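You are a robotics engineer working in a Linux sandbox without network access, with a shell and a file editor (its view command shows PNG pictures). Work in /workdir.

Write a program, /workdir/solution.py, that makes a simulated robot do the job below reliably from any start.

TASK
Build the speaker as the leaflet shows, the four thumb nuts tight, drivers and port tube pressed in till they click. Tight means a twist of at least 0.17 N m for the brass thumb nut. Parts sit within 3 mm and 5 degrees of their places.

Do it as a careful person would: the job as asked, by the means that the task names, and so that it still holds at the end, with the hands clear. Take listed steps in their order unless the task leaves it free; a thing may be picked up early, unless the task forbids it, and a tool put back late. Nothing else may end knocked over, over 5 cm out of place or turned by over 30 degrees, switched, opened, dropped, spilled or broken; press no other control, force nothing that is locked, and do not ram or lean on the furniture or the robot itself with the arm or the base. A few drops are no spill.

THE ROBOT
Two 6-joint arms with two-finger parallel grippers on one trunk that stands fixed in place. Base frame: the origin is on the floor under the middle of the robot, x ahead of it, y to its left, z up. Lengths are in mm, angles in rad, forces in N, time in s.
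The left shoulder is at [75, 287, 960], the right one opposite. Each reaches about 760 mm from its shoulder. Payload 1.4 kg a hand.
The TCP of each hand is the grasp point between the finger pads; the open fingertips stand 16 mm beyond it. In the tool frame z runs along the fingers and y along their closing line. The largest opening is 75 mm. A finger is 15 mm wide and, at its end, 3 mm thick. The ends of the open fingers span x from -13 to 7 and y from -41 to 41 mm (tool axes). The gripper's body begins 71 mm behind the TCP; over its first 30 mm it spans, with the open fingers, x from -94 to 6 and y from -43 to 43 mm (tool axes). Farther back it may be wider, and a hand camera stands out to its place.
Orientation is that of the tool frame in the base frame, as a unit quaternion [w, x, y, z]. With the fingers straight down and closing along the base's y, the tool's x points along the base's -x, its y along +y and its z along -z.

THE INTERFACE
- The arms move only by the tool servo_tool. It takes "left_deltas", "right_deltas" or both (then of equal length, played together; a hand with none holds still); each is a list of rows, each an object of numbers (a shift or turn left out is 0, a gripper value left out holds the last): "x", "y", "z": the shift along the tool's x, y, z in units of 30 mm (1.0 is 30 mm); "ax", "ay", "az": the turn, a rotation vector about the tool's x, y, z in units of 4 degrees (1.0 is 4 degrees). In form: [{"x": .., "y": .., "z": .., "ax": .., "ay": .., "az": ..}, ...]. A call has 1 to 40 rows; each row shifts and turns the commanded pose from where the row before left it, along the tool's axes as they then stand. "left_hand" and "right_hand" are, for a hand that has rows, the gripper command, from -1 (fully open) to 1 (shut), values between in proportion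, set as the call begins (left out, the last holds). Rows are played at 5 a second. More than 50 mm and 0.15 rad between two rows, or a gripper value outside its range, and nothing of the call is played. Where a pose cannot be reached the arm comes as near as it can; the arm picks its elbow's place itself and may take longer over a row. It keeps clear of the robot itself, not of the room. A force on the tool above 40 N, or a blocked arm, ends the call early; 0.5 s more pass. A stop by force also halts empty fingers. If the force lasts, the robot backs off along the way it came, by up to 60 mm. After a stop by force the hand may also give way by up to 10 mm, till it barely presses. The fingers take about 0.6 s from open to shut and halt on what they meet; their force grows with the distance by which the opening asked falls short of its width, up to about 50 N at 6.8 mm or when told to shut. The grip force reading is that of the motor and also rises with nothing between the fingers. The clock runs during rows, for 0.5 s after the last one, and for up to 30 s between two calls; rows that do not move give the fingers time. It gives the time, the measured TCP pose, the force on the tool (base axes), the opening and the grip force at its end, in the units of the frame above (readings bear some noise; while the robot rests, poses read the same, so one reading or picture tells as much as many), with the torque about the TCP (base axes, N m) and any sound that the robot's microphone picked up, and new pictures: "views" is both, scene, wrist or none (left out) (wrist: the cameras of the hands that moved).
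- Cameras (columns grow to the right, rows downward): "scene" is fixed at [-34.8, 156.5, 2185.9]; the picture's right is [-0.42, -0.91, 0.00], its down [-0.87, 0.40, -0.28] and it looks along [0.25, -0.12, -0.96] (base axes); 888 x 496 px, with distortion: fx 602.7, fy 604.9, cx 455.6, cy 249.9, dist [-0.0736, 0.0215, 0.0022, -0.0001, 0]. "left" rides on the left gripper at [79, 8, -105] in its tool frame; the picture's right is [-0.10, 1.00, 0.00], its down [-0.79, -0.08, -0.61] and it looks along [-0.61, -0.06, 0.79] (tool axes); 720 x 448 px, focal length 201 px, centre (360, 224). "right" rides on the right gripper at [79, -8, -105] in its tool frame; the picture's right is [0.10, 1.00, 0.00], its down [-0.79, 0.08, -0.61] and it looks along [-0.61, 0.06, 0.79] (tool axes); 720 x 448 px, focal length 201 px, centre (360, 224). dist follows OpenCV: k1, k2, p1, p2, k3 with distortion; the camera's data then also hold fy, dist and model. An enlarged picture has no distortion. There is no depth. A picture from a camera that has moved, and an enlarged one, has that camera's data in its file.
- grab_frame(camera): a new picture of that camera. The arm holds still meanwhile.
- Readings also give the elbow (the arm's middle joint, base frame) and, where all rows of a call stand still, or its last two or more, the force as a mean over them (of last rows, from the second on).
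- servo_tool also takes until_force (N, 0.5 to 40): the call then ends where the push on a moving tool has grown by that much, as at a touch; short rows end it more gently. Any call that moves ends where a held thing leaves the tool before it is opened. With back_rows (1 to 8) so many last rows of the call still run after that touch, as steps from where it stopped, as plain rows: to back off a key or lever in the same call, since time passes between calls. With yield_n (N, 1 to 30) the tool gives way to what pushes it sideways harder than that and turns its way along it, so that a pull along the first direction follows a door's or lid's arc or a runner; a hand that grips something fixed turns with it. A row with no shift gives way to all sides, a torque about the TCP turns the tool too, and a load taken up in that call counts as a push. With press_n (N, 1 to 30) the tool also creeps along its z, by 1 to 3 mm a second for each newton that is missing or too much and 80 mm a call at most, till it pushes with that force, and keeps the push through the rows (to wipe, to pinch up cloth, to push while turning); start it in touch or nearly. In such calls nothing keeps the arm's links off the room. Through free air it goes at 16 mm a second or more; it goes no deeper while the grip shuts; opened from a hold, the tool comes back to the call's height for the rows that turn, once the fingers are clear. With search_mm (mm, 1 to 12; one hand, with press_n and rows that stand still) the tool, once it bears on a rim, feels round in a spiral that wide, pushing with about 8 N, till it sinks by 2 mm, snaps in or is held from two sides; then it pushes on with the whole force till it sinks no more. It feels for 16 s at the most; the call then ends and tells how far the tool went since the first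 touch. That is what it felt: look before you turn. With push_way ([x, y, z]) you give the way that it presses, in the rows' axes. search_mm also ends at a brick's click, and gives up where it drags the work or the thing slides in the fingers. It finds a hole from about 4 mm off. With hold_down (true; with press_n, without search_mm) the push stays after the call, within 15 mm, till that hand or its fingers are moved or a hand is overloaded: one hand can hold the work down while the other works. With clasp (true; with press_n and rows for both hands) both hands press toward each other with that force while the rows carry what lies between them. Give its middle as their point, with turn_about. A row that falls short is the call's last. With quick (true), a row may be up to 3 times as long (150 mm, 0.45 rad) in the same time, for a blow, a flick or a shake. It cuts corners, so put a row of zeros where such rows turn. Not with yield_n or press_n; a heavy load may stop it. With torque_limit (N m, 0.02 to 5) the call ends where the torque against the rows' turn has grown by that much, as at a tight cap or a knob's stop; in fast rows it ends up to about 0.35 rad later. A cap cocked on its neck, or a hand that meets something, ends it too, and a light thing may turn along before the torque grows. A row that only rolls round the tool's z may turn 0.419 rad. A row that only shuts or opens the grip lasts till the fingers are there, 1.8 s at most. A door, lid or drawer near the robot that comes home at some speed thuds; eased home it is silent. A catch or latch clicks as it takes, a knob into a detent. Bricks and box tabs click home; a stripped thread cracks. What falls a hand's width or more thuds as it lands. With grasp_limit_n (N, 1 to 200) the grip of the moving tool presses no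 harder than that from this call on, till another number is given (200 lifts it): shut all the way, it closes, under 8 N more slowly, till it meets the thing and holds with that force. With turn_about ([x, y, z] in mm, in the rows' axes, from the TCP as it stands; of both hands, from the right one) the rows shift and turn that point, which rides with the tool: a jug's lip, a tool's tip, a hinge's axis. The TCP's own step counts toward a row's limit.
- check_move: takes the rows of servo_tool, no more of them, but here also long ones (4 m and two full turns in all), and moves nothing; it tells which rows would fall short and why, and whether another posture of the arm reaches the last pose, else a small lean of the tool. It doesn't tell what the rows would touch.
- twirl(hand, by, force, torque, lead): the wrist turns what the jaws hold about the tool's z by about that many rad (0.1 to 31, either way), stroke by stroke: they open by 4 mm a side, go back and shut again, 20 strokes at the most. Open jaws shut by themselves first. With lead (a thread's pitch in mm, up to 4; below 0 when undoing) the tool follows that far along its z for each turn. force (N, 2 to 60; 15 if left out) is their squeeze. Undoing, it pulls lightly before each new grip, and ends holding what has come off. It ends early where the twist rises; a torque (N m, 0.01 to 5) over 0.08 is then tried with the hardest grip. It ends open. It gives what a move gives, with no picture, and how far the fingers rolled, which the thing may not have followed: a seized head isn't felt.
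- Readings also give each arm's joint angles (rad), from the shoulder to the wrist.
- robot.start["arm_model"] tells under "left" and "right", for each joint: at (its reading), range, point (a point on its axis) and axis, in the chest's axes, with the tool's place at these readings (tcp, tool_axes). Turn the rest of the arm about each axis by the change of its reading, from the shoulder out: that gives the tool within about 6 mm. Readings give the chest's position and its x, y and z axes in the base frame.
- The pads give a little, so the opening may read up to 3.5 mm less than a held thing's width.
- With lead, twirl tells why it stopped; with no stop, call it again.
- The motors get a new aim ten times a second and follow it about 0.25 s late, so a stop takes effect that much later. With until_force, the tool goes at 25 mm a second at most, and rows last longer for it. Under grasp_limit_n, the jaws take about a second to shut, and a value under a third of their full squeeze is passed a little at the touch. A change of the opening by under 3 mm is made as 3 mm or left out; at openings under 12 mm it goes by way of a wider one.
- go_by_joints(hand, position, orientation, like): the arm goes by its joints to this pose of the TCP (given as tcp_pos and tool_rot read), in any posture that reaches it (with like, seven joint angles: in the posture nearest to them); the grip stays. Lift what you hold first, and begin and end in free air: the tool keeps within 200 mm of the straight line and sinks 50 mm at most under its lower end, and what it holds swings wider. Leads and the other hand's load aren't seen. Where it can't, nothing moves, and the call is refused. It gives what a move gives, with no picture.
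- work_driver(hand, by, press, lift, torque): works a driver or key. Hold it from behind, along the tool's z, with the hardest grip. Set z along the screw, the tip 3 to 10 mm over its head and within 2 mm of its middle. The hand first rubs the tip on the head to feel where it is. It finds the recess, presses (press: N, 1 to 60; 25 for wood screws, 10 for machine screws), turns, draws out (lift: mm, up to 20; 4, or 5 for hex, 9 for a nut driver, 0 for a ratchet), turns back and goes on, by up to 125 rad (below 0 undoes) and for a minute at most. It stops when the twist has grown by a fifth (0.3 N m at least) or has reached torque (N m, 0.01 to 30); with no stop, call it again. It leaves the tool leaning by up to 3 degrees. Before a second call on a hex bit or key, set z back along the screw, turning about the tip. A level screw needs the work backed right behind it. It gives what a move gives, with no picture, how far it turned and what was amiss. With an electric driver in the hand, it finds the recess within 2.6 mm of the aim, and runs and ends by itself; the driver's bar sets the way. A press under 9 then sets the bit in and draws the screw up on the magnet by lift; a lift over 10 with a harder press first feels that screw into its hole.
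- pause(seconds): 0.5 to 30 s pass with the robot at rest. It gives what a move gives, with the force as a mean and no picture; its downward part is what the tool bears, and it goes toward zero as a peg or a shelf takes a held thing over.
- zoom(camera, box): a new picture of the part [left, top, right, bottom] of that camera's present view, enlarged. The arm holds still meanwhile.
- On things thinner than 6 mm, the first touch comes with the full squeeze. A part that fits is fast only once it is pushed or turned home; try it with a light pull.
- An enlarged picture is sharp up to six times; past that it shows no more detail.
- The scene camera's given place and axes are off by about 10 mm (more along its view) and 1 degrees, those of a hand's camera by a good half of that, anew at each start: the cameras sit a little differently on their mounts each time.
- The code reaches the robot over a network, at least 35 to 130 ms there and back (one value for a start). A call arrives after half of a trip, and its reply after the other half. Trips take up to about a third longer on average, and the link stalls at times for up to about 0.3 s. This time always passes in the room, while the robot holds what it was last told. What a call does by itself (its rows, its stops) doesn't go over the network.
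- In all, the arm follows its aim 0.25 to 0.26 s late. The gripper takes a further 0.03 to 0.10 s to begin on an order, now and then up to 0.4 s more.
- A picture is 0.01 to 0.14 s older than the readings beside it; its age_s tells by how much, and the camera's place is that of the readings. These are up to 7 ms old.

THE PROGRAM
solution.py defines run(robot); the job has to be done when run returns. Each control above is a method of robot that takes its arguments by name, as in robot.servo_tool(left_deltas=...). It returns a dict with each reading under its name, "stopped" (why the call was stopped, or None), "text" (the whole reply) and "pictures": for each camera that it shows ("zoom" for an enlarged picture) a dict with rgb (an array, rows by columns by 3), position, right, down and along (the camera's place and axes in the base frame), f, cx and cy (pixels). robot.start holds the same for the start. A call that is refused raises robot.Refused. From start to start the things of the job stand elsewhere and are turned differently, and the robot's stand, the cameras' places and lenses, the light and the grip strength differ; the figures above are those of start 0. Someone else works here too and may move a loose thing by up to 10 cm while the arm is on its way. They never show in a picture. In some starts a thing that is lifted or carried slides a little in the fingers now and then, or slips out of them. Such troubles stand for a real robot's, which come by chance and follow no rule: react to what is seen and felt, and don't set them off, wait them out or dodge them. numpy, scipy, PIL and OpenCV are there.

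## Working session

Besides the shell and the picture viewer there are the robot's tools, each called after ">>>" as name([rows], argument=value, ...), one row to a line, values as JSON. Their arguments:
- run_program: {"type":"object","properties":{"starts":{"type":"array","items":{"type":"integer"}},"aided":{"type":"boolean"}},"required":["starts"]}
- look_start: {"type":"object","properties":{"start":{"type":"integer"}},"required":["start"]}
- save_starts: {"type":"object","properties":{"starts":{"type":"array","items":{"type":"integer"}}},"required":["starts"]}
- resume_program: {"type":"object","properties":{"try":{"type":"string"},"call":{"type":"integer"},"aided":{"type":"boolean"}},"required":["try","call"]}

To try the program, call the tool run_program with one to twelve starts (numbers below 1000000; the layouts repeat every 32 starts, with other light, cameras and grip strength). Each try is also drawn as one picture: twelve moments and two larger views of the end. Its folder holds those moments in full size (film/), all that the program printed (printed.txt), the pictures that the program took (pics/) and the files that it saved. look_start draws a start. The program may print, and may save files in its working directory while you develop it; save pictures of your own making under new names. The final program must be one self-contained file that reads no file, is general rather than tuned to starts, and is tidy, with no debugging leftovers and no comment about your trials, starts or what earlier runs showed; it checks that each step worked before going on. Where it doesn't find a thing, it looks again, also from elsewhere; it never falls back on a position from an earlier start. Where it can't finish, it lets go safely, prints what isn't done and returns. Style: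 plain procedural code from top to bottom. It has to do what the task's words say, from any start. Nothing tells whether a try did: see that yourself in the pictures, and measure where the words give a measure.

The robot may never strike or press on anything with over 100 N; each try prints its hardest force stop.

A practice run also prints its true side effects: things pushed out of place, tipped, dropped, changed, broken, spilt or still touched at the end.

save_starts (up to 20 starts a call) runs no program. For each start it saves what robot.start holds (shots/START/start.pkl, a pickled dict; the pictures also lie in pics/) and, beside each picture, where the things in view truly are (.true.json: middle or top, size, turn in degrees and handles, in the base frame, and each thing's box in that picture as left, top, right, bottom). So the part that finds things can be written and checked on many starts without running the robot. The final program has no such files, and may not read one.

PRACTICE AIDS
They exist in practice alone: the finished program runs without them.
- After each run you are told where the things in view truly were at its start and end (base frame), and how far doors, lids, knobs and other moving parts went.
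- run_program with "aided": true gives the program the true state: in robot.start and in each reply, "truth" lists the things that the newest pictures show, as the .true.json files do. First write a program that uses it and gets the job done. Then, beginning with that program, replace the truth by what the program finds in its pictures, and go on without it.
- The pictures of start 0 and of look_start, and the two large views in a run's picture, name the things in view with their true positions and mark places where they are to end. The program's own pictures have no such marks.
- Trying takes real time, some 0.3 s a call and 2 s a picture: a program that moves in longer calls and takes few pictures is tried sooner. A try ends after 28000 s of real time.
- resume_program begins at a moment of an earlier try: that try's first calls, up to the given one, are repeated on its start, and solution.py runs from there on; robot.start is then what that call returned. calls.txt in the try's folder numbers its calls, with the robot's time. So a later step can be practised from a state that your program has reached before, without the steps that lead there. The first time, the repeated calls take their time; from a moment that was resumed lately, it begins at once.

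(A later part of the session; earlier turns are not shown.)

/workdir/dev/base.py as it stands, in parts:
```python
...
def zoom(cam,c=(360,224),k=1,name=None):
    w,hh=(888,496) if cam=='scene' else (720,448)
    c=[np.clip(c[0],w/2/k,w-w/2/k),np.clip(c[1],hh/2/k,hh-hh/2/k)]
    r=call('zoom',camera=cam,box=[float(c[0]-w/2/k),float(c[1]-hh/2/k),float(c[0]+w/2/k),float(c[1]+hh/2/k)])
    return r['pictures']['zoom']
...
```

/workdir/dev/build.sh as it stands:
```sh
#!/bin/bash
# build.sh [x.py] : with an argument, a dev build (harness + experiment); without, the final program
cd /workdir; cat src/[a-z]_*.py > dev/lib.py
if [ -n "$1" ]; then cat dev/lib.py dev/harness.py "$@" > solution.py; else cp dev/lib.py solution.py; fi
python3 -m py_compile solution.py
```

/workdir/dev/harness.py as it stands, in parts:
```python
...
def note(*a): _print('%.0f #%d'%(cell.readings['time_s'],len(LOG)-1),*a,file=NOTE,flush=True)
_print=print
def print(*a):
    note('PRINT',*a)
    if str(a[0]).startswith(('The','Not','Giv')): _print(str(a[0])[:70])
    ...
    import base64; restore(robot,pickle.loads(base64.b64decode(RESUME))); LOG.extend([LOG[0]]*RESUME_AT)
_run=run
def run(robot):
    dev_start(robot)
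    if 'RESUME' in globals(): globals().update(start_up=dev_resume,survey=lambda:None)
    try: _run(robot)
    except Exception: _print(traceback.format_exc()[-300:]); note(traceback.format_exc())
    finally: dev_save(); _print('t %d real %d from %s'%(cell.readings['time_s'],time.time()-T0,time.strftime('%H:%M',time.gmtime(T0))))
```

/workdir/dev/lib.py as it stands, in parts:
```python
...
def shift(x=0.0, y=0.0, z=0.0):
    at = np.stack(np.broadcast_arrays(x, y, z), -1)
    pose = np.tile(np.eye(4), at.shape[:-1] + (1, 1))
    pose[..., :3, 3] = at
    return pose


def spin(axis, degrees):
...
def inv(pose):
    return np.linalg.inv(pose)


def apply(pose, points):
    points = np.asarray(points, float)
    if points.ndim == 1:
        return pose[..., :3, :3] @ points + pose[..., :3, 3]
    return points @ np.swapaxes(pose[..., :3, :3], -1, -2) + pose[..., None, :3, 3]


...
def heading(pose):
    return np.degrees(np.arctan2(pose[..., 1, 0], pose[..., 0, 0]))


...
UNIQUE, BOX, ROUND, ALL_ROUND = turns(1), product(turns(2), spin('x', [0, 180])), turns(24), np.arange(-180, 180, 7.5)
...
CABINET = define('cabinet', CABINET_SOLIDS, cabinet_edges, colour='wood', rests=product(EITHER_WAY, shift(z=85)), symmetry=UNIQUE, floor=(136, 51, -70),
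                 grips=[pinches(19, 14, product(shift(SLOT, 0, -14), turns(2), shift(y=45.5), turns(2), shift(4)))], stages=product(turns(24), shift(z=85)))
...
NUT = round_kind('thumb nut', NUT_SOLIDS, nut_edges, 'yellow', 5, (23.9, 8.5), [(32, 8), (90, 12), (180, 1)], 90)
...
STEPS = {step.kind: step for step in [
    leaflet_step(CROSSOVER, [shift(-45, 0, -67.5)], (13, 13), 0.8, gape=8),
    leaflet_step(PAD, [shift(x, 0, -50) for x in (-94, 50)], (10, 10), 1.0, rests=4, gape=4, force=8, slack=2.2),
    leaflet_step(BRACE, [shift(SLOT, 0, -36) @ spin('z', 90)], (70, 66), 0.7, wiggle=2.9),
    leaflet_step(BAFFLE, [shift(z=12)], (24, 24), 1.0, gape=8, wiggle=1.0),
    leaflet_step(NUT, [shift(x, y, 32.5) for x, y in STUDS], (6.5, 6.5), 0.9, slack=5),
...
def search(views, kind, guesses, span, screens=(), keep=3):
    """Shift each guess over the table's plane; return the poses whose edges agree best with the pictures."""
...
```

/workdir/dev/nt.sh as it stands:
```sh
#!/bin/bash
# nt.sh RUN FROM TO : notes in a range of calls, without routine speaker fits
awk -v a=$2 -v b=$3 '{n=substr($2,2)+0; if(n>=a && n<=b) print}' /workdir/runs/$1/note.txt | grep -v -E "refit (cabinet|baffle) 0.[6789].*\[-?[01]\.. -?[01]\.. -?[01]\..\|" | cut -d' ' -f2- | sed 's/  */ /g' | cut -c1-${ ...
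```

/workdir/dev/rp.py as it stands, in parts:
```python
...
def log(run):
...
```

```bash
cd /workdir/dev && ./nt.sh 037_start72 160 260 150 | grep -v refit
```

```text
#162 CHECKPOINT fill damping pad real 164 cpu 1
#164 CHANGED damping pad [] TRUE ['440 59 779 y-121 t53', '509 172 775 y-121 t0'] cab ['466 100 794 y-121 t0'] (447.1 102.8 794.5 y0.0 t0.0)
#164 INSPECT damping pad (415.7 53.6 775.0 y0.0 t0.0)
#170 inspected True (421.6 62.0 778.5 y59.8 t53.7) up 0.59 TRUE ['440 59 779 y-121 t53', '509 172 775 y-121 t0']
#173 TAKE damping pad (421.6 62.0 778.5 y59.8 t53.7) left span 47.17572561622683 (417.1 64.6 797.8 y150.0 t15.0) merit 1.00 stop (343.7 182.8 761.7 y-
#179 taken F [ 1.2 -0.7 -1.9] T [-0.03 -0.05 0. ] w 46.6 g 6.1 
#179 SET DOWN (343.7 182.8 761.7 y-0.2 t53.7)
#183 let go F [-2.3 0.9 2.9] T [-0.02 0. -0.03] w 46.6 g 6.5 
#187 CHECKPOINT fill damping pad real 200 cpu 9
#190 INSPECT damping pad (350.6 183.8 754.6 y0.0 t0.0)
#196 inspected True (349.3 183.6 753.8 y-139.9 t89.5) up -0.01 TRUE ['371 181 755 y-33 t90', '509 172 775 y-121 t0']
#196 TAKE damping pad (349.3 183.6 753.8 y-139.9 t89.5) left span 54 (340.4 183.6 769.5 y-179.1 t29.5) merit 0.12 stop (343.7 182.8 762.4 y-135.0 t18.
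#202 taken F [ 0.6 0.1 -1.3] T [-0.01 -0.04 -0.01] w 53.8 g 6.3 
#202 SET DOWN (343.7 182.8 762.4 y-135.0 t18.0)
#206 let go F [-1.1 1.6 3. ] T [ 0.02 0.09 -0.01] w 53.8 g 6.0 
#210 CHECKPOINT fill damping pad real 231 cpu 14
#212 INSPECT damping pad (339.5 174.3 760.7 y0.0 t0.0)
#218 inspected True (338.6 174.4 760.3 y-135.1 t0.5) up 1.00 TRUE ['359 171 760 y-136 t180', '509 172 775 y-121 t0']
#218 TAKE damping pad (338.6 174.4 760.3 y-135.1 t0.5) left span 30 (327.5 185.2 787.2 y134.9 t7.1) merit 0.98 final (417.6 52.9 779.0 y-120.6 t0.0)
#224 taken F [ 0.2 0.5 -1.2] T [-0.02 -0.02 0.01] w 29.6 g 9.5 
#229 off [0.9 -0.4 15.7|0.2 -0.2 -0.2] F [-1. 1. 1.] w 29.6
#229 PECK
#230 off [0.7 -1.8 3.2|-0.1 -0.2 -0.1] F [-0. -0. 1.] w 29.6
#231 off [0.7 -1.8 3.2|-0.1 -0.2 -0.1] F [ 0. -0. 1.] w 29.6
#231 let go F [ 0.4 -0.2 0.7] T [0.01 0.04 0.01] w 29.6 g 9.3 
#236 GET CLEAR F [-2.4 2.3 -1.4] T [-0.03 -0.04 0.02] w 33.6 g 0.0 
#239 PRINT Not done: window brace, baffle, thumb nut, thumb nut, thumb nut, thumb nut, woofer, woofer, tweeter, port tube
```

```bash
cd /workdir/dev && ls ../runs/037_start72 | grep -v -E "^(ov|cp)_"; cat > t1.py <<'E'
from rp import *
L=log('035_start69')[0]
for e in L[::-1]:
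    if e['name']=='zoom' and e['kw']['camera']=='scene':
        for t in e['r']['truth']: print(t)
        break
E
python3 t1.py | cut -c1-260
```

```text
calls.txt
film
film.png
log.pkl
note.txt
pics
printed.txt
solution.py
{'name': 'speaker cabinet', 'centre': [304.0, -79.0, 794.0], 'size': [296.0, 110.0, 109.0], 'yaw': -89.0, 'tilt': 0, 'foot_top_z': [740.0, 849.0]}
{'name': 'crossover', 'centre': [304.0, -43.0, 769.0], 'size': [54.0, 52.0, 28.0], 'yaw': -89.0, 'tilt': 0, 'foot_top_z': [755.0, 783.0]}
{'name': 'window brace', 'centre': [305.0, -86.0, 789.0], 'size': [84.0, 9.0, 68.0], 'yaw': 1.0, 'tilt': 0, 'foot_top_z': [755.0, 823.0]}
{'name': 'damping pad', 'centre': [302.0, 7.0, 775.0], 'size': [30.0, 54.0, 40.0], 'yaw': -89.0, 'tilt': 0, 'foot_top_z': [755.0, 795.0]}
{'name': 'damping pad', 'centre': [304.0, -136.0, 775.0], 'size': [30.0, 54.0, 40.0], 'yaw': 91.0, 'tilt': 0, 'foot_top_z': [755.0, 795.0]}
{'name': 'speaker baffle', 'centre': [304.0, -87.0, 831.0], 'size': [280.0, 110.0, 12.0], 'yaw': -89.0, 'tilt': 0, 'foot_top_z': [825.0, 837.0]}
{'name': 'woofer', 'centre': [303.0, -4.0, 826.0], 'size': [58.0, 58.0, 41.0], 'yaw': 109.0, 'tilt': 0, 'foot_top_z': [805.0, 846.0]}
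{'name': 'woofer', 'centre': [304.0, -118.0, 826.0], 'size': [58.0, 58.0, 41.0], 'yaw': -48.0, 'tilt': 0, 'foot_top_z': [805.0, 846.0]}
{'name': 'tweeter', 'centre': [304.0, -61.0, 833.0], 'size': [42.0, 42.0, 27.0], 'yaw': -27.0, 'tilt': 0, 'foot_top_z': [819.0, 846.0]}
{'name': 'port tube', 'centre': [323.0, -428.0, 775.0], 'size': [38.0, 38.0, 54.0], 'yaw': -119.0, 'tilt': 0, 'foot_top_z': [748.0, 802.0]}
{'name': 'brass thumb nut', 'centre': [263.0, 36.0, 850.0], 'size': [24.0, 24.0, 15.0], 'yaw': -22.0, 'tilt': 0, 'foot_top_z': [843.0, 858.0]}
{'name': 'brass thumb nut', 'centre': [346.0, -211.0, 850.0], 'size': [24.0, 24.0, 15.0], 'yaw': -1.0, 'tilt': 0, 'foot_top_z': [843.0, 858.0]}
{'name': 'brass thumb nut', 'centre': [266.0, -212.0, 850.0], 'size': [24.0, 24.0, 15.0], 'yaw': 145.0, 'tilt': 0, 'foot_top_z': [843.0, 858.0]}
{'name': 'brass thumb nut', 'centre': [343.0, 37.0, 850.0], 'size': [24.0, 24.0, 15.0], 'yaw': 101.0, 'tilt': 0, 'foot_top_z': [843.0, 858.0]}
{'name': 'driver parts board', 'centre': [395.0, -412.0, 746.0], 'size': [280.0, 320.0, 12.0], 'yaw': -90.0, 'tilt': 0, 'foot_top_z': [740.0, 752.0]}
{'name': 'blue plug', 'centre': [502.0, 444.0, 747.0], 'size': [14.0, 14.0, 74.0], 'yaw': -90.0, 'tilt': 90, 'foot_top_z': [739.0, 755.0]}
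```

```bash
cd /workdir/dev && python3 - <<'E'
s=open('harness.py').read()
s=s.replace('''_run=run
''','''def judge(robot):
    truth=robot.zoom(camera='scene',box=[0,0,888,496]).get('truth')
    if not truth: return
    cab=[t for t in truth if t['name']=='speaker cabinet'][0]
    origin=shift(*cab['centre'])@spin('z',cab['yaw'])@shift(*-CABINET.middle); out=[]
    for kind,step in STEPS.items():
        found=[t for t in truth if t['name'].endswith(kind.name)]
        for place in step.places:
            at=apply(place,kind.middle)-(0,0,5.5*(kind is NUT))
            offs=[(apply(inv(origin),np.array(t['centre']))-at,t) for t in found]
            d,t=min(offs,key=lambda o:np.linalg.norm(o[0])) if offs else (np.ones(3)*99,None)
            turn=(t['yaw']-cab['yaw']-heading(place)+90)%180-90 if t and kind.symmetry is not ROUND else 0
            tilt=min(t['tilt'],180-t['tilt']) if t else 0
            if np.linalg.norm(d)>2.2 or abs(d[2])>0.9 or abs(turn)>2.5 or tilt>1: out.append('%s %s y%d t%d'%(kind.name,np.round(d,1),turn,tilt))
    note('JUDGE',out); _print('JUDGE',out)
_run=run
''').replace('''    try: _run(robot)
''','''    try: _run(robot); judge(robot)
''')
open('harness.py','w').write(s)
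E
cd ..; dev/build.sh dev/x0.py
```

```text
(no output)
```

>>> run_program(starts=[96,97,98,99,100,101,102,103,104,105], aided=true)

```text
start 96: the program ran to its end; ended at 1676 s after 755 calls; force stops 0; side effects: none; picture: runs/038_start96/film.png
truly, at the start (base frame, mm): speaker cabinet middle [454.0, 77.0, 794.0], turned -23.0 degrees; crossover middle [404.0, 330.0, 770.0], turned -93.0 degrees; window brace middle [410.0, 450.0, 782.0], turned -93.0 degrees; damping pad middle [304.0, 425.0, 768.0], turned -1.0 degrees; damping pad middle [333.0, 296.0, 768.0], turned -48.0 degrees; speaker baffle middle [524.0, 359.0, 768.0], turned -93.0 degrees; woofer middle [582.0, -135.0, 768.0], turned 2.0 degrees; woofer middle [354.0, -269.0, 768.0], turned -169.0 degrees; tweeter middle [392.0, -106.0, 761.0], turned -171.0 degrees; port tube middle [560.0, -326.0, 765.0], turned 170.0 degrees; brass thumb nut middle [493.0, -86.0, 755.0], turned 40.0 degrees; brass thumb nut middle [510.0, -184.0, 755.0], turned 102.0 degrees; brass thumb nut middle [384.0, -332.0, 755.0], turned -133.0 degrees; brass thumb nut middle [445.0, -208.0, 755.0], turned -19.0 degrees; driver parts board middle [445.0, -212.0, 746.0], turned -90.0 degrees; cabinet parts board middle [436.0, 363.0, 753.0], turned -93.0 degrees
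truly, at the end (base frame, mm): speaker cabinet middle [401.0, 158.0, 794.0], turned 0.0 degrees; crossover middle [364.0, 158.0, 769.0], turned 0.0 degrees; window brace middle [407.0, 159.0, 789.0], turned 90.0 degrees; damping pad middle [459.0, 159.0, 775.0], turned 180.0 degrees; damping pad middle [315.0, 158.0, 775.0], turned 0.0 degrees; speaker baffle middle [409.0, 157.0, 831.0], turned 0.0 degrees; woofer middle [326.0, 157.0, 826.0], turned 44.0 degrees; woofer middle [440.0, 157.0, 826.0], turned 76.0 degrees; tweeter middle [383.0, 157.0, 833.0], turned -155.0 degrees; port tube middle [501.0, 157.0, 819.0], turned -34.0 degrees; brass thumb nut middle [533.0, 198.0, 844.0], turned -153.0 degrees; brass thumb nut middle [533.0, 118.0, 844.0], turned -63.0 degrees; brass thumb nut middle [285.0, 198.0, 844.0], turned 134.0 degrees; brass thumb nut middle [285.0, 118.0, 844.0], turned -90.0 degrees; cabinet parts board middle [436.0, 363.0, 753.0], turned -93.0 degrees
The speaker is built.
JUDGE ['woofer [-1. -1.  1.] y0 t0', 'woofer [-1. -1.  1.] y0 t0', 'tweeter [-1.  -0.9  1. ] y0 t0']
t 1676 real 1545 from 00:53

start 97: the program ran to its end; ended at 1283 s after 586 calls; force stops 0; side effects: none; picture: runs/038_start97/film.png
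truly, at the start (base frame, mm): speaker cabinet middle [419.0, -57.0, 794.0], turned -95.0 degrees; crossover middle [419.0, 214.0, 768.0], turned 160.0 degrees; window brace middle [393.0, 363.0, 782.0], turned -85.0 degrees; damping pad middle [313.0, 355.0, 768.0], turned -77.0 degrees; damping pad middle [319.0, 261.0, 768.0], turned 80.0 degrees; speaker baffle middle [518.0, 289.0, 768.0], turned -85.0 degrees; woofer middle [506.0, -288.0, 768.0], turned 44.0 degrees; woofer middle [356.0, -393.0, 768.0], turned 99.0 degrees; tweeter middle [553.0, -184.0, 753.0], turned 91.0 degrees; port tube middle [561.0, -492.0, 765.0], turned 138.0 degrees; brass thumb nut middle [322.0, -258.0, 755.0], turned 3.0 degrees; brass thumb nut middle [407.0, -298.0, 755.0], turned -144.0 degrees; brass thumb nut middle [424.0, -510.0, 755.0], turned -87.0 degrees; brass thumb nut middle [578.0, -409.0, 755.0], turned 133.0 degrees; cabinet parts board middle [431.0, 281.0, 753.0], turned -85.0 degrees; driver parts board middle [450.0, -388.0, 746.0], turned -93.0 degrees
truly, at the end (base frame, mm): speaker cabinet middle [324.0, -26.0, 794.0], turned -92.0 degrees; crossover middle [325.0, 11.0, 769.0], turned -92.0 degrees; window brace middle [324.0, -32.0, 789.0], turned 178.0 degrees; damping pad middle [322.0, -84.0, 775.0], turned -93.0 degrees; damping pad middle [327.0, 61.0, 775.0], turned 88.0 degrees; speaker baffle middle [324.0, -35.0, 831.0], turned -92.0 degrees; woofer middle [326.0, 48.0, 826.0], turned 43.0 degrees; woofer middle [323.0, -66.0, 826.0], turned -144.0 degrees; tweeter middle [324.0, -9.0, 833.0], turned 140.0 degrees; port tube middle [321.0, -127.0, 819.0], turned -31.0 degrees; brass thumb nut middle [359.0, -159.0, 844.0], turned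 49.0 degrees; brass thumb nut middle [287.0, 91.0, 844.0], turned 36.0 degrees; brass thumb nut middle [279.0, -157.0, 844.0], turned 11.0 degrees; brass thumb nut middle [367.0, 88.0, 844.0], turned 175.0 degrees; cabinet parts board middle [431.0, 281.0, 753.0], turned -85.0 degrees; driver parts board middle [450.0, -388.0, 746.0], turned -93.0 degrees
The speaker is built.
JUDGE ['woofer [-0.  -0.6  1. ] y0 t0', 'woofer [0.  0.4 1. ] y0 t0', 'tweeter [ 0.  -0.5  1. ] y0 t0']
t 1283 real 1250 from 00:53

start 98: the program ran to its end; ended at 1893 s after 884 calls; force stops 0; side effects: none; picture: runs/038_start98/film.png
truly, at the start (base frame, mm): speaker cabinet middle [430.0, 79.0, 794.0], turned 173.0 degrees; crossover middle [399.0, 278.0, 765.0], turned 77.0 degrees; window brace middle [416.0, 478.0, 782.0], turned -93.0 degrees; damping pad middle [328.0, 494.0, 768.0], turned 135.0 degrees; damping pad middle [324.0, 376.0, 768.0], turned 171.0 degrees; speaker baffle middle [530.0, 388.0, 768.0], turned -93.0 degrees; woofer middle [521.0, -181.0, 768.0], turned -175.0 degrees; woofer middle [320.0, -379.0, 768.0], turned -130.0 degrees; tweeter middle [472.0, -67.0, 753.0], turned -76.0 degrees; port tube middle [521.0, -327.0, 765.0], turned 30.0 degrees; brass thumb nut middle [376.0, -181.0, 755.0], turned 179.0 degrees; brass thumb nut middle [437.0, -177.0, 755.0], turned -31.0 degrees; brass thumb nut middle [369.0, -304.0, 755.0], turned -99.0 degrees; brass thumb nut middle [561.0, -272.0, 755.0], turned 135.0 degrees; driver parts board middle [444.0, -285.0, 746.0], turned -95.0 degrees; cabinet parts board middle [442.0, 392.0, 753.0], turned -93.0 degrees
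truly, at the end (base frame, mm): speaker cabinet middle [372.0, 94.0, 794.0], turned -120.0 degrees; crossover middle [390.0, 127.0, 769.0], turned -120.0 degrees; window brace middle [369.0, 89.0, 789.0], turned 150.0 degrees; damping pad middle [342.0, 45.0, 775.0], turned 60.0 degrees; damping pad middle [414.0, 168.0, 775.0], turned 60.0 degrees; speaker baffle middle [368.0, 87.0, 831.0], turned -120.0 degrees; woofer middle [410.0, 159.0, 826.0], turned -122.0 degrees; woofer middle [353.0, 60.0, 826.0], turned 130.0 degrees; tweeter middle [381.0, 110.0, 833.0], turned -41.0 degrees; port tube middle [322.0, 8.0, 819.0], turned 44.0 degrees; brass thumb nut middle [340.0, -40.0, 844.0], turned 165.0 degrees; brass thumb nut middle [395.0, 215.0, 844.0], turned 28.0 degrees; brass thumb nut middle [271.0, 0.0, 844.0], turned -73.0 degrees; brass thumb nut middle [464.0, 175.0, 844.0], turned 173.0 degrees; cabinet parts board middle [442.0, 392.0, 753.0], turned -93.0 degrees
The speaker is built.
JUDGE ['woofer [-1.3  0.4  1. ] y0 t0', 'woofer [-1.1  0.5  1. ] y0 t0', 'tweeter [-1.4 -0.1  1. ] y0 t0']
t 1892 real 1754 from 00:53

start 99: the program ran to its end; ended at 1529 s after 688 calls; force stops 0; side effects: none; picture: runs/038_start99/film.png
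truly, at the start (base frame, mm): speaker cabinet middle [411.0, 36.0, 794.0], turned 30.0 degrees; crossover middle [431.0, 254.0, 762.0], turned 18.0 degrees; window brace middle [415.0, 429.0, 782.0], turned -90.0 degrees; damping pad middle [336.0, 420.0, 768.0], turned 112.0 degrees; damping pad middle [349.0, 327.0, 768.0], turned -27.0 degrees; speaker baffle middle [533.0, 344.0, 768.0], turned -90.0 degrees; woofer middle [312.0, -216.0, 768.0], turned 1.0 degrees; woofer middle [316.0, -394.0, 768.0], turned 1.0 degrees; tweeter middle [543.0, -280.0, 761.0], turned -161.0 degrees; port tube middle [461.0, -339.0, 765.0], turned -43.0 degrees; brass thumb nut middle [473.0, -199.0, 755.0], turned 163.0 degrees; brass thumb nut middle [424.0, -145.0, 747.0], turned -53.0 degrees; brass thumb nut middle [360.0, -322.0, 755.0], turned 179.0 degrees; brass thumb nut middle [610.0, -331.0, 750.0], turned -149.0 degrees; driver parts board middle [440.0, -324.0, 746.0], turned -92.0 degrees; cabinet parts board middle [445.0, 344.0, 753.0], turned -90.0 degrees
truly, at the end (base frame, mm): speaker cabinet middle [337.0, 63.0, 794.0], turned -88.0 degrees; crossover middle [336.0, 99.0, 769.0], turned -88.0 degrees; window brace middle [337.0, 57.0, 789.0], turned -178.0 degrees; damping pad middle [338.0, 5.0, 775.0], turned 92.0 degrees; damping pad middle [334.0, 149.0, 775.0], turned -89.0 degrees; speaker baffle middle [337.0, 54.0, 831.0], turned -88.0 degrees; woofer middle [335.0, 137.0, 826.0], turned -143.0 degrees; woofer middle [338.0, 23.0, 826.0], turned 144.0 degrees; tweeter middle [337.0, 80.0, 833.0], turned -130.0 degrees; port tube middle [340.0, -38.0, 819.0], turned -144.0 degrees; brass thumb nut middle [294.0, 178.0, 844.0], turned 6.0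 degrees; brass thumb nut middle [381.0, -68.0, 844.0], turned -104.0 degrees; brass thumb nut middle [301.0, -70.0, 844.0], turned -143.0 degrees; brass thumb nut middle [374.0, 180.0, 844.0], turned -29.0 degrees; cabinet parts board middle [445.0, 344.0, 753.0], turned -90.0 degrees; driver parts board middle [440.0, -324.0, 746.0], turned -92.0 degrees
The speaker is built.
JUDGE ['woofer [-0.   0.6  1. ] y0 t0', 'woofer [ 0.  -0.4  1. ] y0 t0', 'tweeter [0.  0.7 1. ] y0 t0']
t 1528 real 1431 from 00:53

start 100: the program ran to its end; ended at 1448 s after 656 calls; force stops 0; side effects: none; picture: runs/038_start100/film.png
truly, at the start (base frame, mm): speaker cabinet middle [375.0, 25.0, 794.0], turned 177.0 degrees; crossover middle [338.0, 306.0, 770.0], turned -91.0 degrees; window brace middle [339.0, 426.0, 782.0], turned -91.0 degrees; damping pad middle [257.0, 382.0, 768.0], turned -49.0 degrees; damping pad middle [264.0, 265.0, 768.0], turned 164.0 degrees; speaker baffle middle [456.0, 340.0, 768.0], turned -91.0 degrees; woofer middle [523.0, -246.0, 768.0], turned -45.0 degrees; woofer middle [371.0, -343.0, 768.0], turned 145.0 degrees; tweeter middle [393.0, -202.0, 761.0], turned 170.0 degrees; port tube middle [475.0, -360.0, 765.0], turned -180.0 degrees; brass thumb nut middle [269.0, -127.0, 747.0], turned -96.0 degrees; brass thumb nut middle [331.0, -222.0, 755.0], turned 37.0 degrees; brass thumb nut middle [286.0, -435.0, 755.0], turned 60.0 degrees; brass thumb nut middle [385.0, -420.0, 755.0], turned 102.0 degrees; cabinet parts board middle [368.0, 341.0, 753.0], turned -91.0 degrees; driver parts board middle [404.0, -316.0, 746.0], turned -90.0 degrees
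truly, at the end (base frame, mm): speaker cabinet middle [320.0, 44.0, 794.0], turned -91.0 degrees; crossover middle [321.0, 81.0, 769.0], turned -91.0 degrees; window brace middle [320.0, 38.0, 789.0], turned 179.0 degrees; damping pad middle [320.0, -13.0, 775.0], turned -92.0 degrees; damping pad middle [323.0, 130.0, 775.0], turned 89.0 degrees; speaker baffle middle [320.0, 37.0, 831.0], turned -91.0 degrees; woofer middle [322.0, 120.0, 826.0], turned -12.0 degrees; woofer middle [320.0, 6.0, 826.0], turned 8.0 degrees; tweeter middle [321.0, 63.0, 833.0], turned 163.0 degrees; port tube middle [318.0, -55.0, 819.0], turned -118.0 degrees; brass thumb nut middle [358.0, -88.0, 844.0], turned 68.0 degrees; brass thumb nut middle [283.0, 161.0, 844.0], turned 145.0 degrees; brass thumb nut middle [278.0, -87.0, 844.0], turned -153.0 degrees; cabinet parts board middle [368.0, 341.0, 753.0], turned -91.0 degrees; driver parts board middle [404.0, -316.0, 746.0], turned -90.0 degrees; purple plug middle [502.0, 514.0, 747.0], turned -90.0 degrees
The speaker is built.
JUDGE ['woofer [-2.   0.7  1. ] y0 t0', 'woofer [-2.   0.7  1. ] y0 t0', 'tweeter [-2.   0.8  1. ] y0 t0']
t 1447 real 1352 from 00:53

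start 101: the program ran to its end; ended at 1308 s after 589 calls; force stops 0; side effects: none; picture: runs/038_start101/film.png
truly, at the start (base frame, mm): speaker cabinet middle [321.0, -102.0, 794.0], turned 97.0 degrees; crossover middle [351.0, 207.0, 767.0], turned -92.0 degrees; window brace middle [373.0, 297.0, 782.0], turned -89.0 degrees; damping pad middle [293.0, 270.0, 768.0], turned 1.0 degrees; damping pad middle [283.0, 188.0, 768.0], turned 174.0 degrees; speaker baffle middle [492.0, 214.0, 768.0], turned -89.0 degrees; woofer middle [578.0, -365.0, 760.0], turned 60.0 degrees; woofer middle [353.0, -510.0, 768.0], turned -126.0 degrees; tweeter middle [359.0, -378.0, 761.0], turned 87.0 degrees; port tube middle [471.0, -530.0, 767.0], turned -67.0 degrees; brass thumb nut middle [271.0, -312.0, 755.0], turned 33.0 degrees; brass thumb nut middle [324.0, -322.0, 755.0], turned -72.0 degrees; brass thumb nut middle [249.0, -356.0, 755.0], turned 98.0 degrees; brass thumb nut middle [214.0, -537.0, 751.0], turned -90.0 degrees; cabinet parts board middle [404.0, 212.0, 753.0], turned -89.0 degrees; driver parts board middle [395.0, -412.0, 746.0], turned -90.0 degrees
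truly, at the end (base frame, mm): speaker cabinet middle [309.0, -75.0, 794.0], turned -90.0 degrees; crossover middle [308.0, -38.0, 769.0], turned -89.0 degrees; window brace middle [310.0, -81.0, 789.0], turned 0.0 degrees; damping pad middle [310.0, -134.0, 775.0], turned 90.0 degrees; damping pad middle [307.0, 12.0, 775.0], turned 90.0 degrees; speaker baffle middle [309.0, -83.0, 831.0], turned -90.0 degrees; woofer middle [309.0, 0.0, 826.0], turned 120.0 degrees; woofer middle [310.0, -114.0, 826.0], turned -36.0 degrees; tweeter middle [309.0, -57.0, 833.0], turned -127.0 degrees; port tube middle [310.0, -175.0, 819.0], turned -65.0 degrees; brass thumb nut middle [268.0, 41.0, 844.0], turned 156.0 degrees; brass thumb nut middle [350.0, -206.0, 844.0], turned -39.0 degrees; brass thumb nut middle [270.0, -207.0, 844.0], turned -110.0 degrees; brass thumb nut middle [348.0, 42.0, 844.0], turned 48.0 degrees; driver parts board middle [395.0, -412.0, 746.0], turned -90.0 degrees; blue plug middle [502.0, 444.0, 747.0], turned -90.0 degrees
The speaker is built.
JUDGE ['damping pad [-1.  -2.   0.5] y0 t0', 'woofer [-1.  0.  1.] y0 t0', 'woofer [-1.  1.  1.] y0 t0', 'tweeter [-1.   0.1  1. ] y0 t0']
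t 1308 real 1259 from 00:53

start 102: the program ran to its end; ended at 1960 s after 929 calls; force stops 0; side effects: none; picture: runs/038_start102/film.png
truly, at the start (base frame, mm): speaker cabinet middle [492.0, 19.0, 794.0], turned -91.0 degrees; crossover middle [420.0, 221.0, 764.0], turned -88.0 degrees; window brace middle [402.0, 412.0, 782.0], turned -90.0 degrees; damping pad middle [321.0, 361.0, 768.0], turned -44.0 degrees; damping pad middle [328.0, 297.0, 768.0], turned -90.0 degrees; speaker baffle middle [521.0, 328.0, 768.0], turned -90.0 degrees; woofer middle [629.0, -256.0, 760.0], turned -117.0 degrees; woofer middle [428.0, -316.0, 768.0], turned 98.0 degrees; tweeter middle [380.0, -228.0, 761.0], turned -46.0 degrees; port tube middle [574.0, -437.0, 767.0], turned -96.0 degrees; brass thumb nut middle [602.0, -158.0, 751.0], turned -83.0 degrees; brass thumb nut middle [348.0, -118.0, 747.0], turned -32.0 degrees; brass thumb nut middle [303.0, -325.0, 755.0], turned 150.0 degrees; brass thumb nut middle [498.0, -313.0, 755.0], turned 118.0 degrees; driver parts board middle [447.0, -329.0, 746.0], turned -86.0 degrees; cabinet parts board middle [433.0, 328.0, 753.0], turned -90.0 degrees
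truly, at the end (base frame, mm): speaker cabinet middle [392.0, 10.0, 794.0], turned -74.0 degrees; crossover middle [382.0, 46.0, 769.0], turned -75.0 degrees; window brace middle [394.0, 5.0, 789.0], turned -164.0 degrees; damping pad middle [406.0, -46.0, 775.0], turned -74.0 degrees; damping pad middle [368.0, 94.0, 775.0], turned -74.0 degrees; speaker baffle middle [394.0, 3.0, 831.0], turned -74.0 degrees; woofer middle [402.0, -27.0, 826.0], turned -132.0 degrees; woofer middle [371.0, 83.0, 826.0], turned 0.0 degrees; tweeter middle [387.0, 28.0, 833.0], turned -26.0 degrees; port tube middle [418.0, -85.0, 819.0], turned -74.0 degrees; brass thumb nut middle [399.0, 133.0, 844.0], turned 134.0 degrees; brass thumb nut middle [466.0, -106.0, 844.0], turned -67.0 degrees; brass thumb nut middle [322.0, 111.0, 844.0], turned 30.0 degrees; brass thumb nut middle [389.0, -128.0, 844.0], turned 104.0 degrees; cabinet parts board middle [433.0, 328.0, 753.0], turned -90.0 degrees; driver parts board middle [448.0, -329.0, 746.0], turned -86.0 degrees
The speaker is built.
JUDGE ['woofer [-2.  -0.1  1. ] y0 t0', 'woofer [-1.7 -0.6  1. ] y0 t0', 'tweeter [-1.7  0.2  1. ] y0 t0', 'port tube [-1.9 -1.1  0.5] y0 t0']
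t 1960 real 1725 from 00:53

start 103: the program ran to its end; ended at 1322 s after 615 calls; force stops 0; side effects: none; picture: runs/038_start103/film.png
truly, at the start (base frame, mm): speaker cabinet middle [508.0, -43.0, 794.0], turned -92.0 degrees; crossover middle [423.0, 239.0, 770.0], turned 3.0 degrees; window brace middle [406.0, 361.0, 782.0], turned -91.0 degrees; damping pad middle [326.0, 337.0, 768.0], turned -1.0 degrees; damping pad middle [324.0, 217.0, 768.0], turned -1.0 degrees; speaker baffle middle [523.0, 275.0, 768.0], turned -91.0 degrees; woofer middle [559.0, -290.0, 768.0], turned 147.0 degrees; woofer middle [474.0, -394.0, 768.0], turned -26.0 degrees; tweeter middle [440.0, -262.0, 761.0], turned -176.0 degrees; port tube middle [567.0, -462.0, 765.0], turned -161.0 degrees; brass thumb nut middle [414.0, -180.0, 747.0], turned -150.0 degrees; brass thumb nut middle [326.0, -200.0, 747.0], turned -141.0 degrees; brass thumb nut middle [378.0, -420.0, 755.0], turned 2.0 degrees; brass thumb nut middle [354.0, -478.0, 755.0], turned -137.0 degrees; cabinet parts board middle [435.0, 276.0, 753.0], turned -91.0 degrees; driver parts board middle [445.0, -362.0, 746.0], turned -90.0 degrees
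truly, at the end (base frame, mm): speaker cabinet middle [334.0, -3.0, 794.0], turned -90.0 degrees; crossover middle [334.0, 34.0, 769.0], turned -90.0 degrees; window brace middle [335.0, -9.0, 789.0], turned -180.0 degrees; damping pad middle [333.0, -62.0, 775.0], turned -90.0 degrees; damping pad middle [334.0, 82.0, 775.0], turned 90.0 degrees; speaker baffle middle [334.0, -12.0, 831.0], turned -90.0 degrees; woofer middle [335.0, 71.0, 826.0], turned -6.0 degrees; woofer middle [334.0, -43.0, 826.0], turned 39.0 degrees; tweeter middle [335.0, 14.0, 833.0], turned -49.0 degrees; port tube middle [334.0, -104.0, 819.0], turned 40.0 degrees; brass thumb nut middle [374.0, -136.0, 844.0], turned -83.0 degrees; brass thumb nut middle [295.0, 113.0, 844.0], turned -144.0 degrees; brass thumb nut middle [294.0, -135.0, 844.0], turned 72.0 degrees; brass thumb nut middle [375.0, 112.0, 844.0], turned -144.0 degrees; driver parts board middle [445.0, -362.0, 746.0], turned -90.0 degrees; cabinet parts board middle [435.0, 276.0, 753.0], turned -91.0 degrees
The speaker is built.
JUDGE ['woofer [0. 1. 1.] y0 t0', 'woofer [0. 0. 1.] y0 t0', 'tweeter [0.  1.1 1. ] y0 t0']
t 1321 real 1265 from 00:53

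start 104: the program ran to its end; ended at 1963 s after 922 calls; force stops 0; side effects: none; picture: runs/038_start104/film.png
truly, at the start (base frame, mm): speaker cabinet middle [493.0, 88.0, 794.0], turned -173.0 degrees; crossover middle [431.0, 221.0, 761.0], turned 14.0 degrees; window brace middle [448.0, 471.0, 782.0], turned -86.0 degrees; damping pad middle [368.0, 488.0, 768.0], turned -114.0 degrees; damping pad middle [362.0, 349.0, 768.0], turned 96.0 degrees; speaker baffle middle [572.0, 395.0, 768.0], turned -86.0 degrees; woofer middle [585.0, -146.0, 768.0], turned 38.0 degrees; woofer middle [510.0, -253.0, 768.0], turned 30.0 degrees; tweeter middle [390.0, -69.0, 753.0], turned -114.0 degrees; port tube middle [484.0, -355.0, 765.0], turned -119.0 degrees; brass thumb nut middle [527.0, -71.0, 747.0], turned 173.0 degrees; brass thumb nut middle [480.0, -170.0, 755.0], turned 56.0 degrees; brass thumb nut middle [652.0, -296.0, 755.0], turned 51.0 degrees; brass thumb nut middle [591.0, -251.0, 755.0], turned 175.0 degrees; cabinet parts board middle [485.0, 389.0, 753.0], turned -86.0 degrees; driver parts board middle [506.0, -263.0, 746.0], turned -90.0 degrees
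truly, at the end (base frame, mm): speaker cabinet middle [469.0, 101.0, 794.0], turned -120.0 degrees; crossover middle [487.0, 133.0, 769.0], turned -120.0 degrees; window brace middle [467.0, 95.0, 789.0], turned 150.0 degrees; damping pad middle [440.0, 52.0, 775.0], turned -120.0 degrees; damping pad middle [512.0, 177.0, 775.0], turned -121.0 degrees; speaker baffle middle [465.0, 94.0, 831.0], turned -120.0 degrees; woofer middle [507.0, 166.0, 826.0], turned 80.0 degrees; woofer middle [450.0, 67.0, 826.0], turned -152.0 degrees; tweeter middle [478.0, 117.0, 833.0], turned 41.0 degrees; port tube middle [419.0, 15.0, 819.0], turned 91.0 degrees; brass thumb nut middle [437.0, -33.0, 844.0], turned 125.0 degrees; brass thumb nut middle [493.0, 221.0, 844.0], turned 113.0 degrees; brass thumb nut middle [562.0, 181.0, 844.0], turned 109.0 degrees; brass thumb nut middle [368.0, 7.0, 844.0], turned 171.0 degrees; cabinet parts board middle [485.0, 389.0, 753.0], turned -86.0 degrees
The speaker is built.
JUDGE ['woofer [-1.3  0.4  1. ] y0 t0', 'woofer [-1.1  0.5  1. ] y0 t0', 'tweeter [-1.4 -0.1  1. ] y0 t0']
t 1962 real 1722 from 00:53

start 105: the program ran to its end; ended at 1271 s after 582 calls; force stops 0; side effects: none; picture: runs/038_start105/film.png
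truly, at the start (base frame, mm): speaker cabinet middle [454.0, -93.0, 794.0], turned -92.0 degrees; crossover middle [416.0, 167.0, 767.0], turned -144.0 degrees; window brace middle [417.0, 322.0, 782.0], turned -93.0 degrees; damping pad middle [344.0, 323.0, 768.0], turned 100.0 degrees; damping pad middle [330.0, 181.0, 768.0], turned -3.0 degrees; speaker baffle middle [530.0, 231.0, 768.0], turned -93.0 degrees; woofer middle [425.0, -302.0, 768.0], turned -74.0 degrees; woofer middle [426.0, -528.0, 768.0], turned 134.0 degrees; tweeter middle [584.0, -210.0, 753.0], turned -178.0 degrees; port tube middle [491.0, -404.0, 765.0], turned -90.0 degrees; brass thumb nut middle [281.0, -218.0, 747.0], turned -44.0 degrees; brass thumb nut middle [626.0, -367.0, 747.0], turned 73.0 degrees; brass thumb nut middle [529.0, -445.0, 755.0], turned -158.0 degrees; brass thumb nut middle [568.0, -389.0, 755.0], turned 166.0 degrees; driver parts board middle [445.0, -412.0, 746.0], turned -90.0 degrees; cabinet parts board middle [443.0, 235.0, 753.0], turned -93.0 degrees
truly, at the end (base frame, mm): speaker cabinet middle [317.0, -49.0, 794.0], turned -91.0 degrees; crossover middle [317.0, -12.0, 769.0], turned -91.0 degrees; window brace middle [317.0, -55.0, 789.0], turned 180.0 degrees; damping pad middle [316.0, -106.0, 775.0], turned 89.0 degrees; damping pad middle [317.0, 38.0, 775.0], turned -91.0 degrees; speaker baffle middle [317.0, -57.0, 831.0], turned -91.0 degrees; woofer middle [319.0, 26.0, 826.0], turned -66.0 degrees; woofer middle [317.0, -88.0, 826.0], turned -95.0 degrees; tweeter middle [318.0, -31.0, 833.0], turned -135.0 degrees; port tube middle [316.0, -149.0, 819.0], turned -94.0 degrees; brass thumb nut middle [355.0, -181.0, 844.0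], turned -78.0 degrees; brass thumb nut middle [359.0, 67.0, 844.0], turned 73.0 degrees; brass thumb nut middle [275.0, -180.0, 844.0], turned -160.0 degrees; brass thumb nut middle [279.0, 68.0, 844.0], turned -151.0 degrees; driver parts board middle [445.0, -412.0, 746.0], turned -90.0 degrees; cabinet parts board middle [443.0, 235.0, 753.0], turned -93.0 degrees
The speaker is built.
JUDGE ['woofer [-1.   0.7  1. ] y0 t0', 'woofer [-1.   0.7  1. ] y0 t0', 'tweeter [-1.   0.8  1. ] y0 t0']
t 1271 real 1233 from 00:53
```

```bash
cd /workdir; cp -r src /tmp/src_038; python3 dev/sumry.py 038; cat > dev/pads.py <<'E'
import glob,re,sys
for d in sorted(glob.glob(f'/workdir/runs/{sys.argv[1]}*')):
    L=open(d+'/note.txt').read().split('\n'); out=d[-3:]; kind=None
    for i,l in enumerate(L):
        if ' TAKE ' in l: kind=l.split('TAKE ')[1].split(' (')[0]; final=' final ' in l
        if 'let go' in l and kind=='damping pad' and final:
            off=[x for x in L[i-3:i] if ' off ' in x][-1]
            rf=[x for x in L[i:i+5] if 'refit damping' in x][:1]
            out+='   let go '+re.search(r'\[(.*?)\|',off).group(1)+' seen '+' '.join(re.search(r'(0\.\d+) n\d+ \[(.*?)\|',x).group(2) for x in rf)
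    print(out)
E
python3 dev/pads.py 038;  python3 - <<'E'
import glob,re
for d in sorted(glob.glob('runs/038_*')):
    out=d[-3:]+':'
    for l in open(d+'/note.txt'):
        w=l.split()
        if 'CHECKPOINT press' in l: out+='  '+w[4][:2].upper()
        elif len(w)>6 and w[2]=='press' and int(w[4][1:])>8: out+=' %d/%d'%(int(w[4][1:]),1000*float(w[6])/max(int(w[4][1:]),1))
        elif len(w)>2 and w[2]=='pressed': out+='+' if w[3]=='True' else 'x'
    print(out[:420])
E
```

```text
038_start100: CAr CRl. PAl. PAl. BRl.. BAl. NUr.... NUr.12 NUr.. NUr> NUl.5 T T T T WOr...P WOr.P TWr.P TUr> TUr> TUr...P <#655 The speaker is built.> 1448s
038_start101: CAr CRl. PAl. PAl. BRl.. BAl. NUr.. NUr... NUr.... NUr> NUr... T T T T WOr.P WOr.P TWr.P TUr> TUr....P <#588 The speaker is built.> 1308s
038_start102: CAl CRl. PAl. PAl.. BRl.. BAl. NUr... <#189 thumb nut is off its place> L NUr.. NUr.10 NUr <#284 r6 (right hand): held thing left tool; com> (#284 lost NU) LC+ NUr <#306 r6 (right hand): held thing left tool; com> (#306 lost NU) LC+ NUr....+ NUr> (#359 lost WO)~C+ NUr>+ NUr>+ NUl.5 T T T T+ WOr.P WOr>+ WOr.P TWr.P TUr> TUr.24 <#838 port tube does not go in> L TUr.14P <#928 The speaker is built.> 1960s
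038_start103: CAr CRl. PAl. PAl. BRl. BAl. NUr... NUr.7 NUr.5 NUr.5 T T T T WOr...P WOr.P TWr.P TUr> TUr> TUr.P <#614 The speaker is built.> 1322s
038_start104: CAl CRl> CRl. PAl. PAl. <#133 damping pad is off its place> L PAl. BRl. BAl. NUr.. NUr> NUl.29 NUr... NUr> NUl.. T T T T WOr> WOl.P WOr.P TWl <#716 tweeter has slid in hand> L TWl.P TUr> TUr> TUl.12 <#854 port tube has slid in hand> L TUl.8P <#921 The speaker is built.> 1963s
038_start105: CAr CRl. PAl. PAl (#97 lost PA)~C+ PAl. BRl. BAl... NUr.. NUr.. NUr... NUr.5 T T T T WOr.P WOr.P TWr.P TUr> TUr....P <#581 The speaker is built.> 1271s
038_start96: CAl CRl. PAl. PAl (#97 lost PA)~C+ PAl. BRl. BAl.. NUr> NUl.5 NUr... NUr> NUl.14 NUr> NUl... T T T T WOr....P WOr> WOl.P TWl.P TUr> TUr> TUl.P <#754 The speaker is built.> 1676s
038_start97: CAr CRl. PAl. PAl. BRl.... BAl. NUr.. NUr... NUr.. NUr... T T T T WOr.P WOr..P TWr.P TUr> TUr> TUr.P <#585 The speaker is built.> 1283s
038_start98: CAl CRl. PAl. PAl. <#113 damping pad is off its place> L PAl. BRl.. BAl. NUr.. NUr> NUl.14 NUr.7 NUr> NUl.30 <#497 thumb nut does not go in> L NUl.12 T T T T WOr> WOl.P WOr..P TWr.P TUr> TUr.P <#883 The speaker is built.> 1893s
038_start99: CAl CRl.. PAl. PAl. BRl. BAl. NUr~ NUr... NUr <#204 r5 (right hand): held thing left tool; com> (#204 lost NU) LC+ NUr..+ NUr.9+ NUr>+ NUl.5 T T T T WOr.11P WOr.P TWr.P TUr> TUr.P <#687 The speaker is built.> 1528s
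100   let go 0.5 0.7 5.0 seen 1.3 -0.7 0.1   let go -0.2 -0.2 5.0 seen 0.9 -0.1 0.1
101   let go -0.6 -1.1 3.6 seen -1.5 0.4 0.0   let go 0.5 1.3 5.5 seen 0.6 -1.2 0.1
102   let go -0.1 -0.1 3.7 seen -0.2 1.6 -0.0   let go 0.5 -0.4 5.1 seen -0.3 -0.6 -0.1
103   let go -0.6 -0.4 3.7 seen -0.4 -0.6 -0.0   let go 0.8 0.0 4.6 seen -0.6 -0.5 0.0
104   let go -0.3 0.1 4.7 seen -1.1 1.3 0.0   let go -0.4 0.4 4.0 seen -1.7 1.6 -0.1   let go 0.2 0.6 6.0 seen -0.1 0.9 -0.1
105   let go 0.2 -0.6 2.1 seen -1.5 1.1 0.1   let go -0.2 0.0 3.4 seen -0.0 1.0 -0.0
t96   let go -0.4 -0.3 4.3 seen 0.7 0.0 0.1   let go -0.2 -0.3 4.2 seen -0.0 0.6 -0.1
t97   let go -0.3 -0.2 3.9 seen 0.3 1.0 -0.0   let go -0.6 0.2 3.8 seen 0.5 0.3 -0.0
t98   let go 0.2 0.7 3.4 seen -0.0 -0.4 -0.0   let go 0.2 0.2 5.0 seen -1.9 1.8 -0.1   let go 0.1 0.1 4.4 seen -0.4 0.6 -0.1
t99   let go -0.0 0.6 5.1 seen 0.2 0.1 -0.1   let go -0.5 0.2 4.2 seen -0.5 0.4 -0.1
100:  WO 13/0 16/3 19/9+  WO 13/6 17/2 19/22+  TW 11/3 16/0+  PO 14/2 16/-3+
101:  WO 14/0 17/2 20/-1+  WO 15/2 16/3 20/-4+  TW 13/1 16/0 21/-1+  PO 15/1 18/-1+
102:  WO 12/-2 16/3 19/-14+  WO 13/0 16/0 20/-9+  TW 13/-3 17/2+  PO 13/-3 18/-2+
103:  WO 13/10 16/10 20/13+  WO 12/0 16/0 20/-1+  TW 13/0 17/-4+  PO 14/0 16/-1 19/2+
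104:  WO 13/7 17/5 20/24+  WO 13/-9 15/-4 19/-7+  TW 12/-9 14/-5 19/-7+  PO 14/3 16/6 19/0+
105:  WO 13/-2 17/-7 20/-10+  WO 13/-2 18/-3 21/-8+  TW 15/-3 17/-1 20/-10+  PO 12/-7 18/-4+
t96:  WO 13/-3 16/-3 18/22+  WO 14/-2 15/2+  TW 14/2 16/1 20/6+  PO 12/0 17/2+
t97:  WO 12/0 16/-1 20/-1+  WO 13/0 17/-1 20/-3+  TW 14/-2 18/-7+  PO 14/-3 18/-1+
t98:  WO 14/-3 17/-2 21/-8+  WO 13/-2 16/1 20/-9+  TW 12/0 17/1 21/2+  PO 10/-1 17/-3 21/-2 24/-7+
t99:  WO 14/-5 17/-1 19/12+  WO 13/0 15/3 20/-10+  TW 12/1 17/0 18/-8+  PO 13/2 15/0 20/-1+
```

```bash
cd /workdir && grep -n "TAKE port" runs/038_start102/note.txt | cut -c1-200; dev/nt.sh 038_start102 722 790 120 | grep -v PECK | head -64
```

```text
474:1600 #719 TAKE port tube (573.1 -418.1 764.9 y-9.9 t89.8) right span 37.8 (571.7 -413.3 773.1 y65.3 t46.7) merit 0.09 stop (328.5 -391.2 802.0 y90.0 t0.0)
482:1640 #736 TAKE port tube (329.3 -389.3 801.8 y91.4 t5.1) right span 37.8 (329.0 -390.1 809.8 y76.4 t2.5) merit 0.95 final (419.8 -93.2 849.0 y-75.4 t0.0)
585:1833 #851 TAKE port tube (333.0 -392.9 802.1 y80.8 t0.3) right span 37.8 (332.1 -394.1 810.0 y-129.2 t7.2) merit 0.96 final (420.0 -93.0 849.0 y59.4 t0.0)
#722 refit port tube 0.89 n117 [0.1 2.2 1.8|0.8 -1.1 0.2]
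#725 taken F [ 0.4 0.5 -0.8] T [-0.03 0.01 0.02] w 36.0 g 52.1 
#725 SET DOWN (328.5 -391.2 802.0 y90.0 t0.0)
#727 refit port tube 0.81 n61 [-0.1 -0.1 -1.0|-2.2 0.1 0.0]
#729 let go F [-1.3 0.1 3.3] T [ 0.06 0.02 -0.03] w 36.0 g 52.1 
#733 CHECKPOINT fill port tube real 1449 cpu 68
#736 TAKE port tube (329.3 -389.3 801.8 y91.4 t5.1) right span 37.8 (329.0 -390.1 809.8 y76.4 t2.5) merit 0.95 final (41
#738 refit port tube 0.78 n84 [3.5 3.7 -0.3|-0.3 0.1 0.3]
#739 refit port tube 0.85 n90 [0.1 1.0 0.5|-4.2 0.8 3.0]
#742 taken F [-0.7 -0.6 -1.2] T [-0.06 -0.04 0.01] w 36.4 g 52.4 
#744 refit baffle 0.82 n97 [-0.6 2.0 1.2|0.1 0.0 -0.0]
#745 refit port tube 0.47 n46 [-0.2 -0.2 -0.9|3.2 -0.5 -0.0]
#745 refit port tube 0.53 n52 [0.2 -1.3 -2.3|4.2 -0.3 -0.0]
#747 off [1.1 0.7 50.2|0.4 0.4 0.1] F [ 1. -0. -0.] w 36.4
#748 off [-0.6 0.5 49.3|0.2 0.3 0.1] F [0. 0. 1.] w 36.4
#749 off [-0.6 0.4 41.8|0.2 0.2 0.1] F [1. 0. 5.] w 36.4
#751 off [-0.3 -0.1 48.7|-0.1 -0.1 0.1] F [ 1. -0. -0.] w 36.4
#752 off [0.6 -0.7 41.9|-0.1 -0.1 0.1] F [3. 0. 6.] w 36.4
#754 off [0.8 -1.5 46.5|-0.1 -0.1 -0.0] F [0. 0. 1.] w 36.4
#755 off [0.3 -0.1 50.2|0.0 -0.1 0.1] F [ 1. -1. 0.] w 36.4
#756 off [1.7 0.5 41.4|0.0 -0.1 0.1] F [ 1. -0. 5.] w 36.4
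#758 off [0.4 -0.5 46.9|-0.2 -0.2 -0.0] F [1. 0. 1.] w 36.4
#759 off [-1.5 0.3 42.1|0.2 -0.1 0.1] F [3. 1. 5.] w 36.4
#761 refit port tube 0.56 n59 [0.2 -0.1 0.8|2.3 3.1 0.0]
#763 off [-1.8 1.0 50.7|-0.1 0.1 0.0] F [1. 0. 0.] w 36.4
#764 off [-0.2 -0.4 48.3|0.1 -0.0 0.2] F [ 1. -0. -0.] w 36.4
#765 off [-0.0 0.7 42.3|0.5 0.1 0.0] F [3. 0. 3.] w 36.4
#767 off [0.1 -0.5 48.3|-0.1 -0.3 -0.4] F [ 0. -0. -0.] w 36.4
#768 off [-3.0 -0.2 42.8|0.2 0.1 -0.2] F [-1. -1. 3.] w 36.4
#770 off [-0.8 -0.5 48.8|-0.1 -0.0 0.0] F [ 0. -1. 0.] w 36.4
#771 off [1.5 -1.0 42.1|0.2 0.1 -0.2] F [ 1. -1. 4.] w 36.4
#773 off [0.0 0.3 52.0|0.4 0.0 0.0] F [4. 2. 0.] w 36.4
#774 off [-2.7 1.0 42.3|0.2 0.1 0.0] F [2. 0. 6.] w 36.4
#776 refit port tube 0.65 n71 [-0.0 0.4 1.3|2.7 0.3 0.0]
#778 off [-1.5 0.1 48.6|-0.2 0.5 -0.1] F [1. 0. 0.] w 36.4
#779 off [-0.7 -0.7 48.9|-0.0 0.1 -0.1] F [-0. -0. 0.] w 36.4
#780 off [2.3 0.5 42.1|0.4 0.2 -0.1] F [1. 0. 4.] w 36.4
#782 off [1.3 0.4 48.1|0.2 0.1 0.2] F [2. 2. 1.] w 36.4
#783 off [0.9 -0.8 49.5|-0.1 -0.0 0.2] F [ 0. -1. 2.] w 36.4
#784 off [-0.7 0.4 41.7|0.1 0.0 0.2] F [ 0. -0. 3.] w 36.4
#786 off [-1.0 0.4 50.3|0.3 -0.2 0.2] F [0. 0. 1.] w 36.4
#787 off [0.4 3.3 43.9|0.3 -0.2 -0.1] F [ 0. -0. 4.] w 36.4
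#789 off [0.0 0.1 49.6|-0.2 -0.2 -0.1] F [0. 0. 0.] w 36.4
#790 off [0.9 1.5 41.7|-0.2 0.1 -0.1] F [1. 0. 3.] w 36.4
```

```bash
cd /workdir/dev && python3 - <<'E'
import glob,cv2,numpy as np
f=['/workdir/runs/038_start102/ov_%03d.jpg'%i for i in (739,745,761,776)]
ims=[cv2.imread(x) for x in f]
cv2.imwrite('a.png',np.vstack([np.hstack(ims[i:i+2]) for i in range(0,len(ims),2)]))
E
```

```text
(no output)
```

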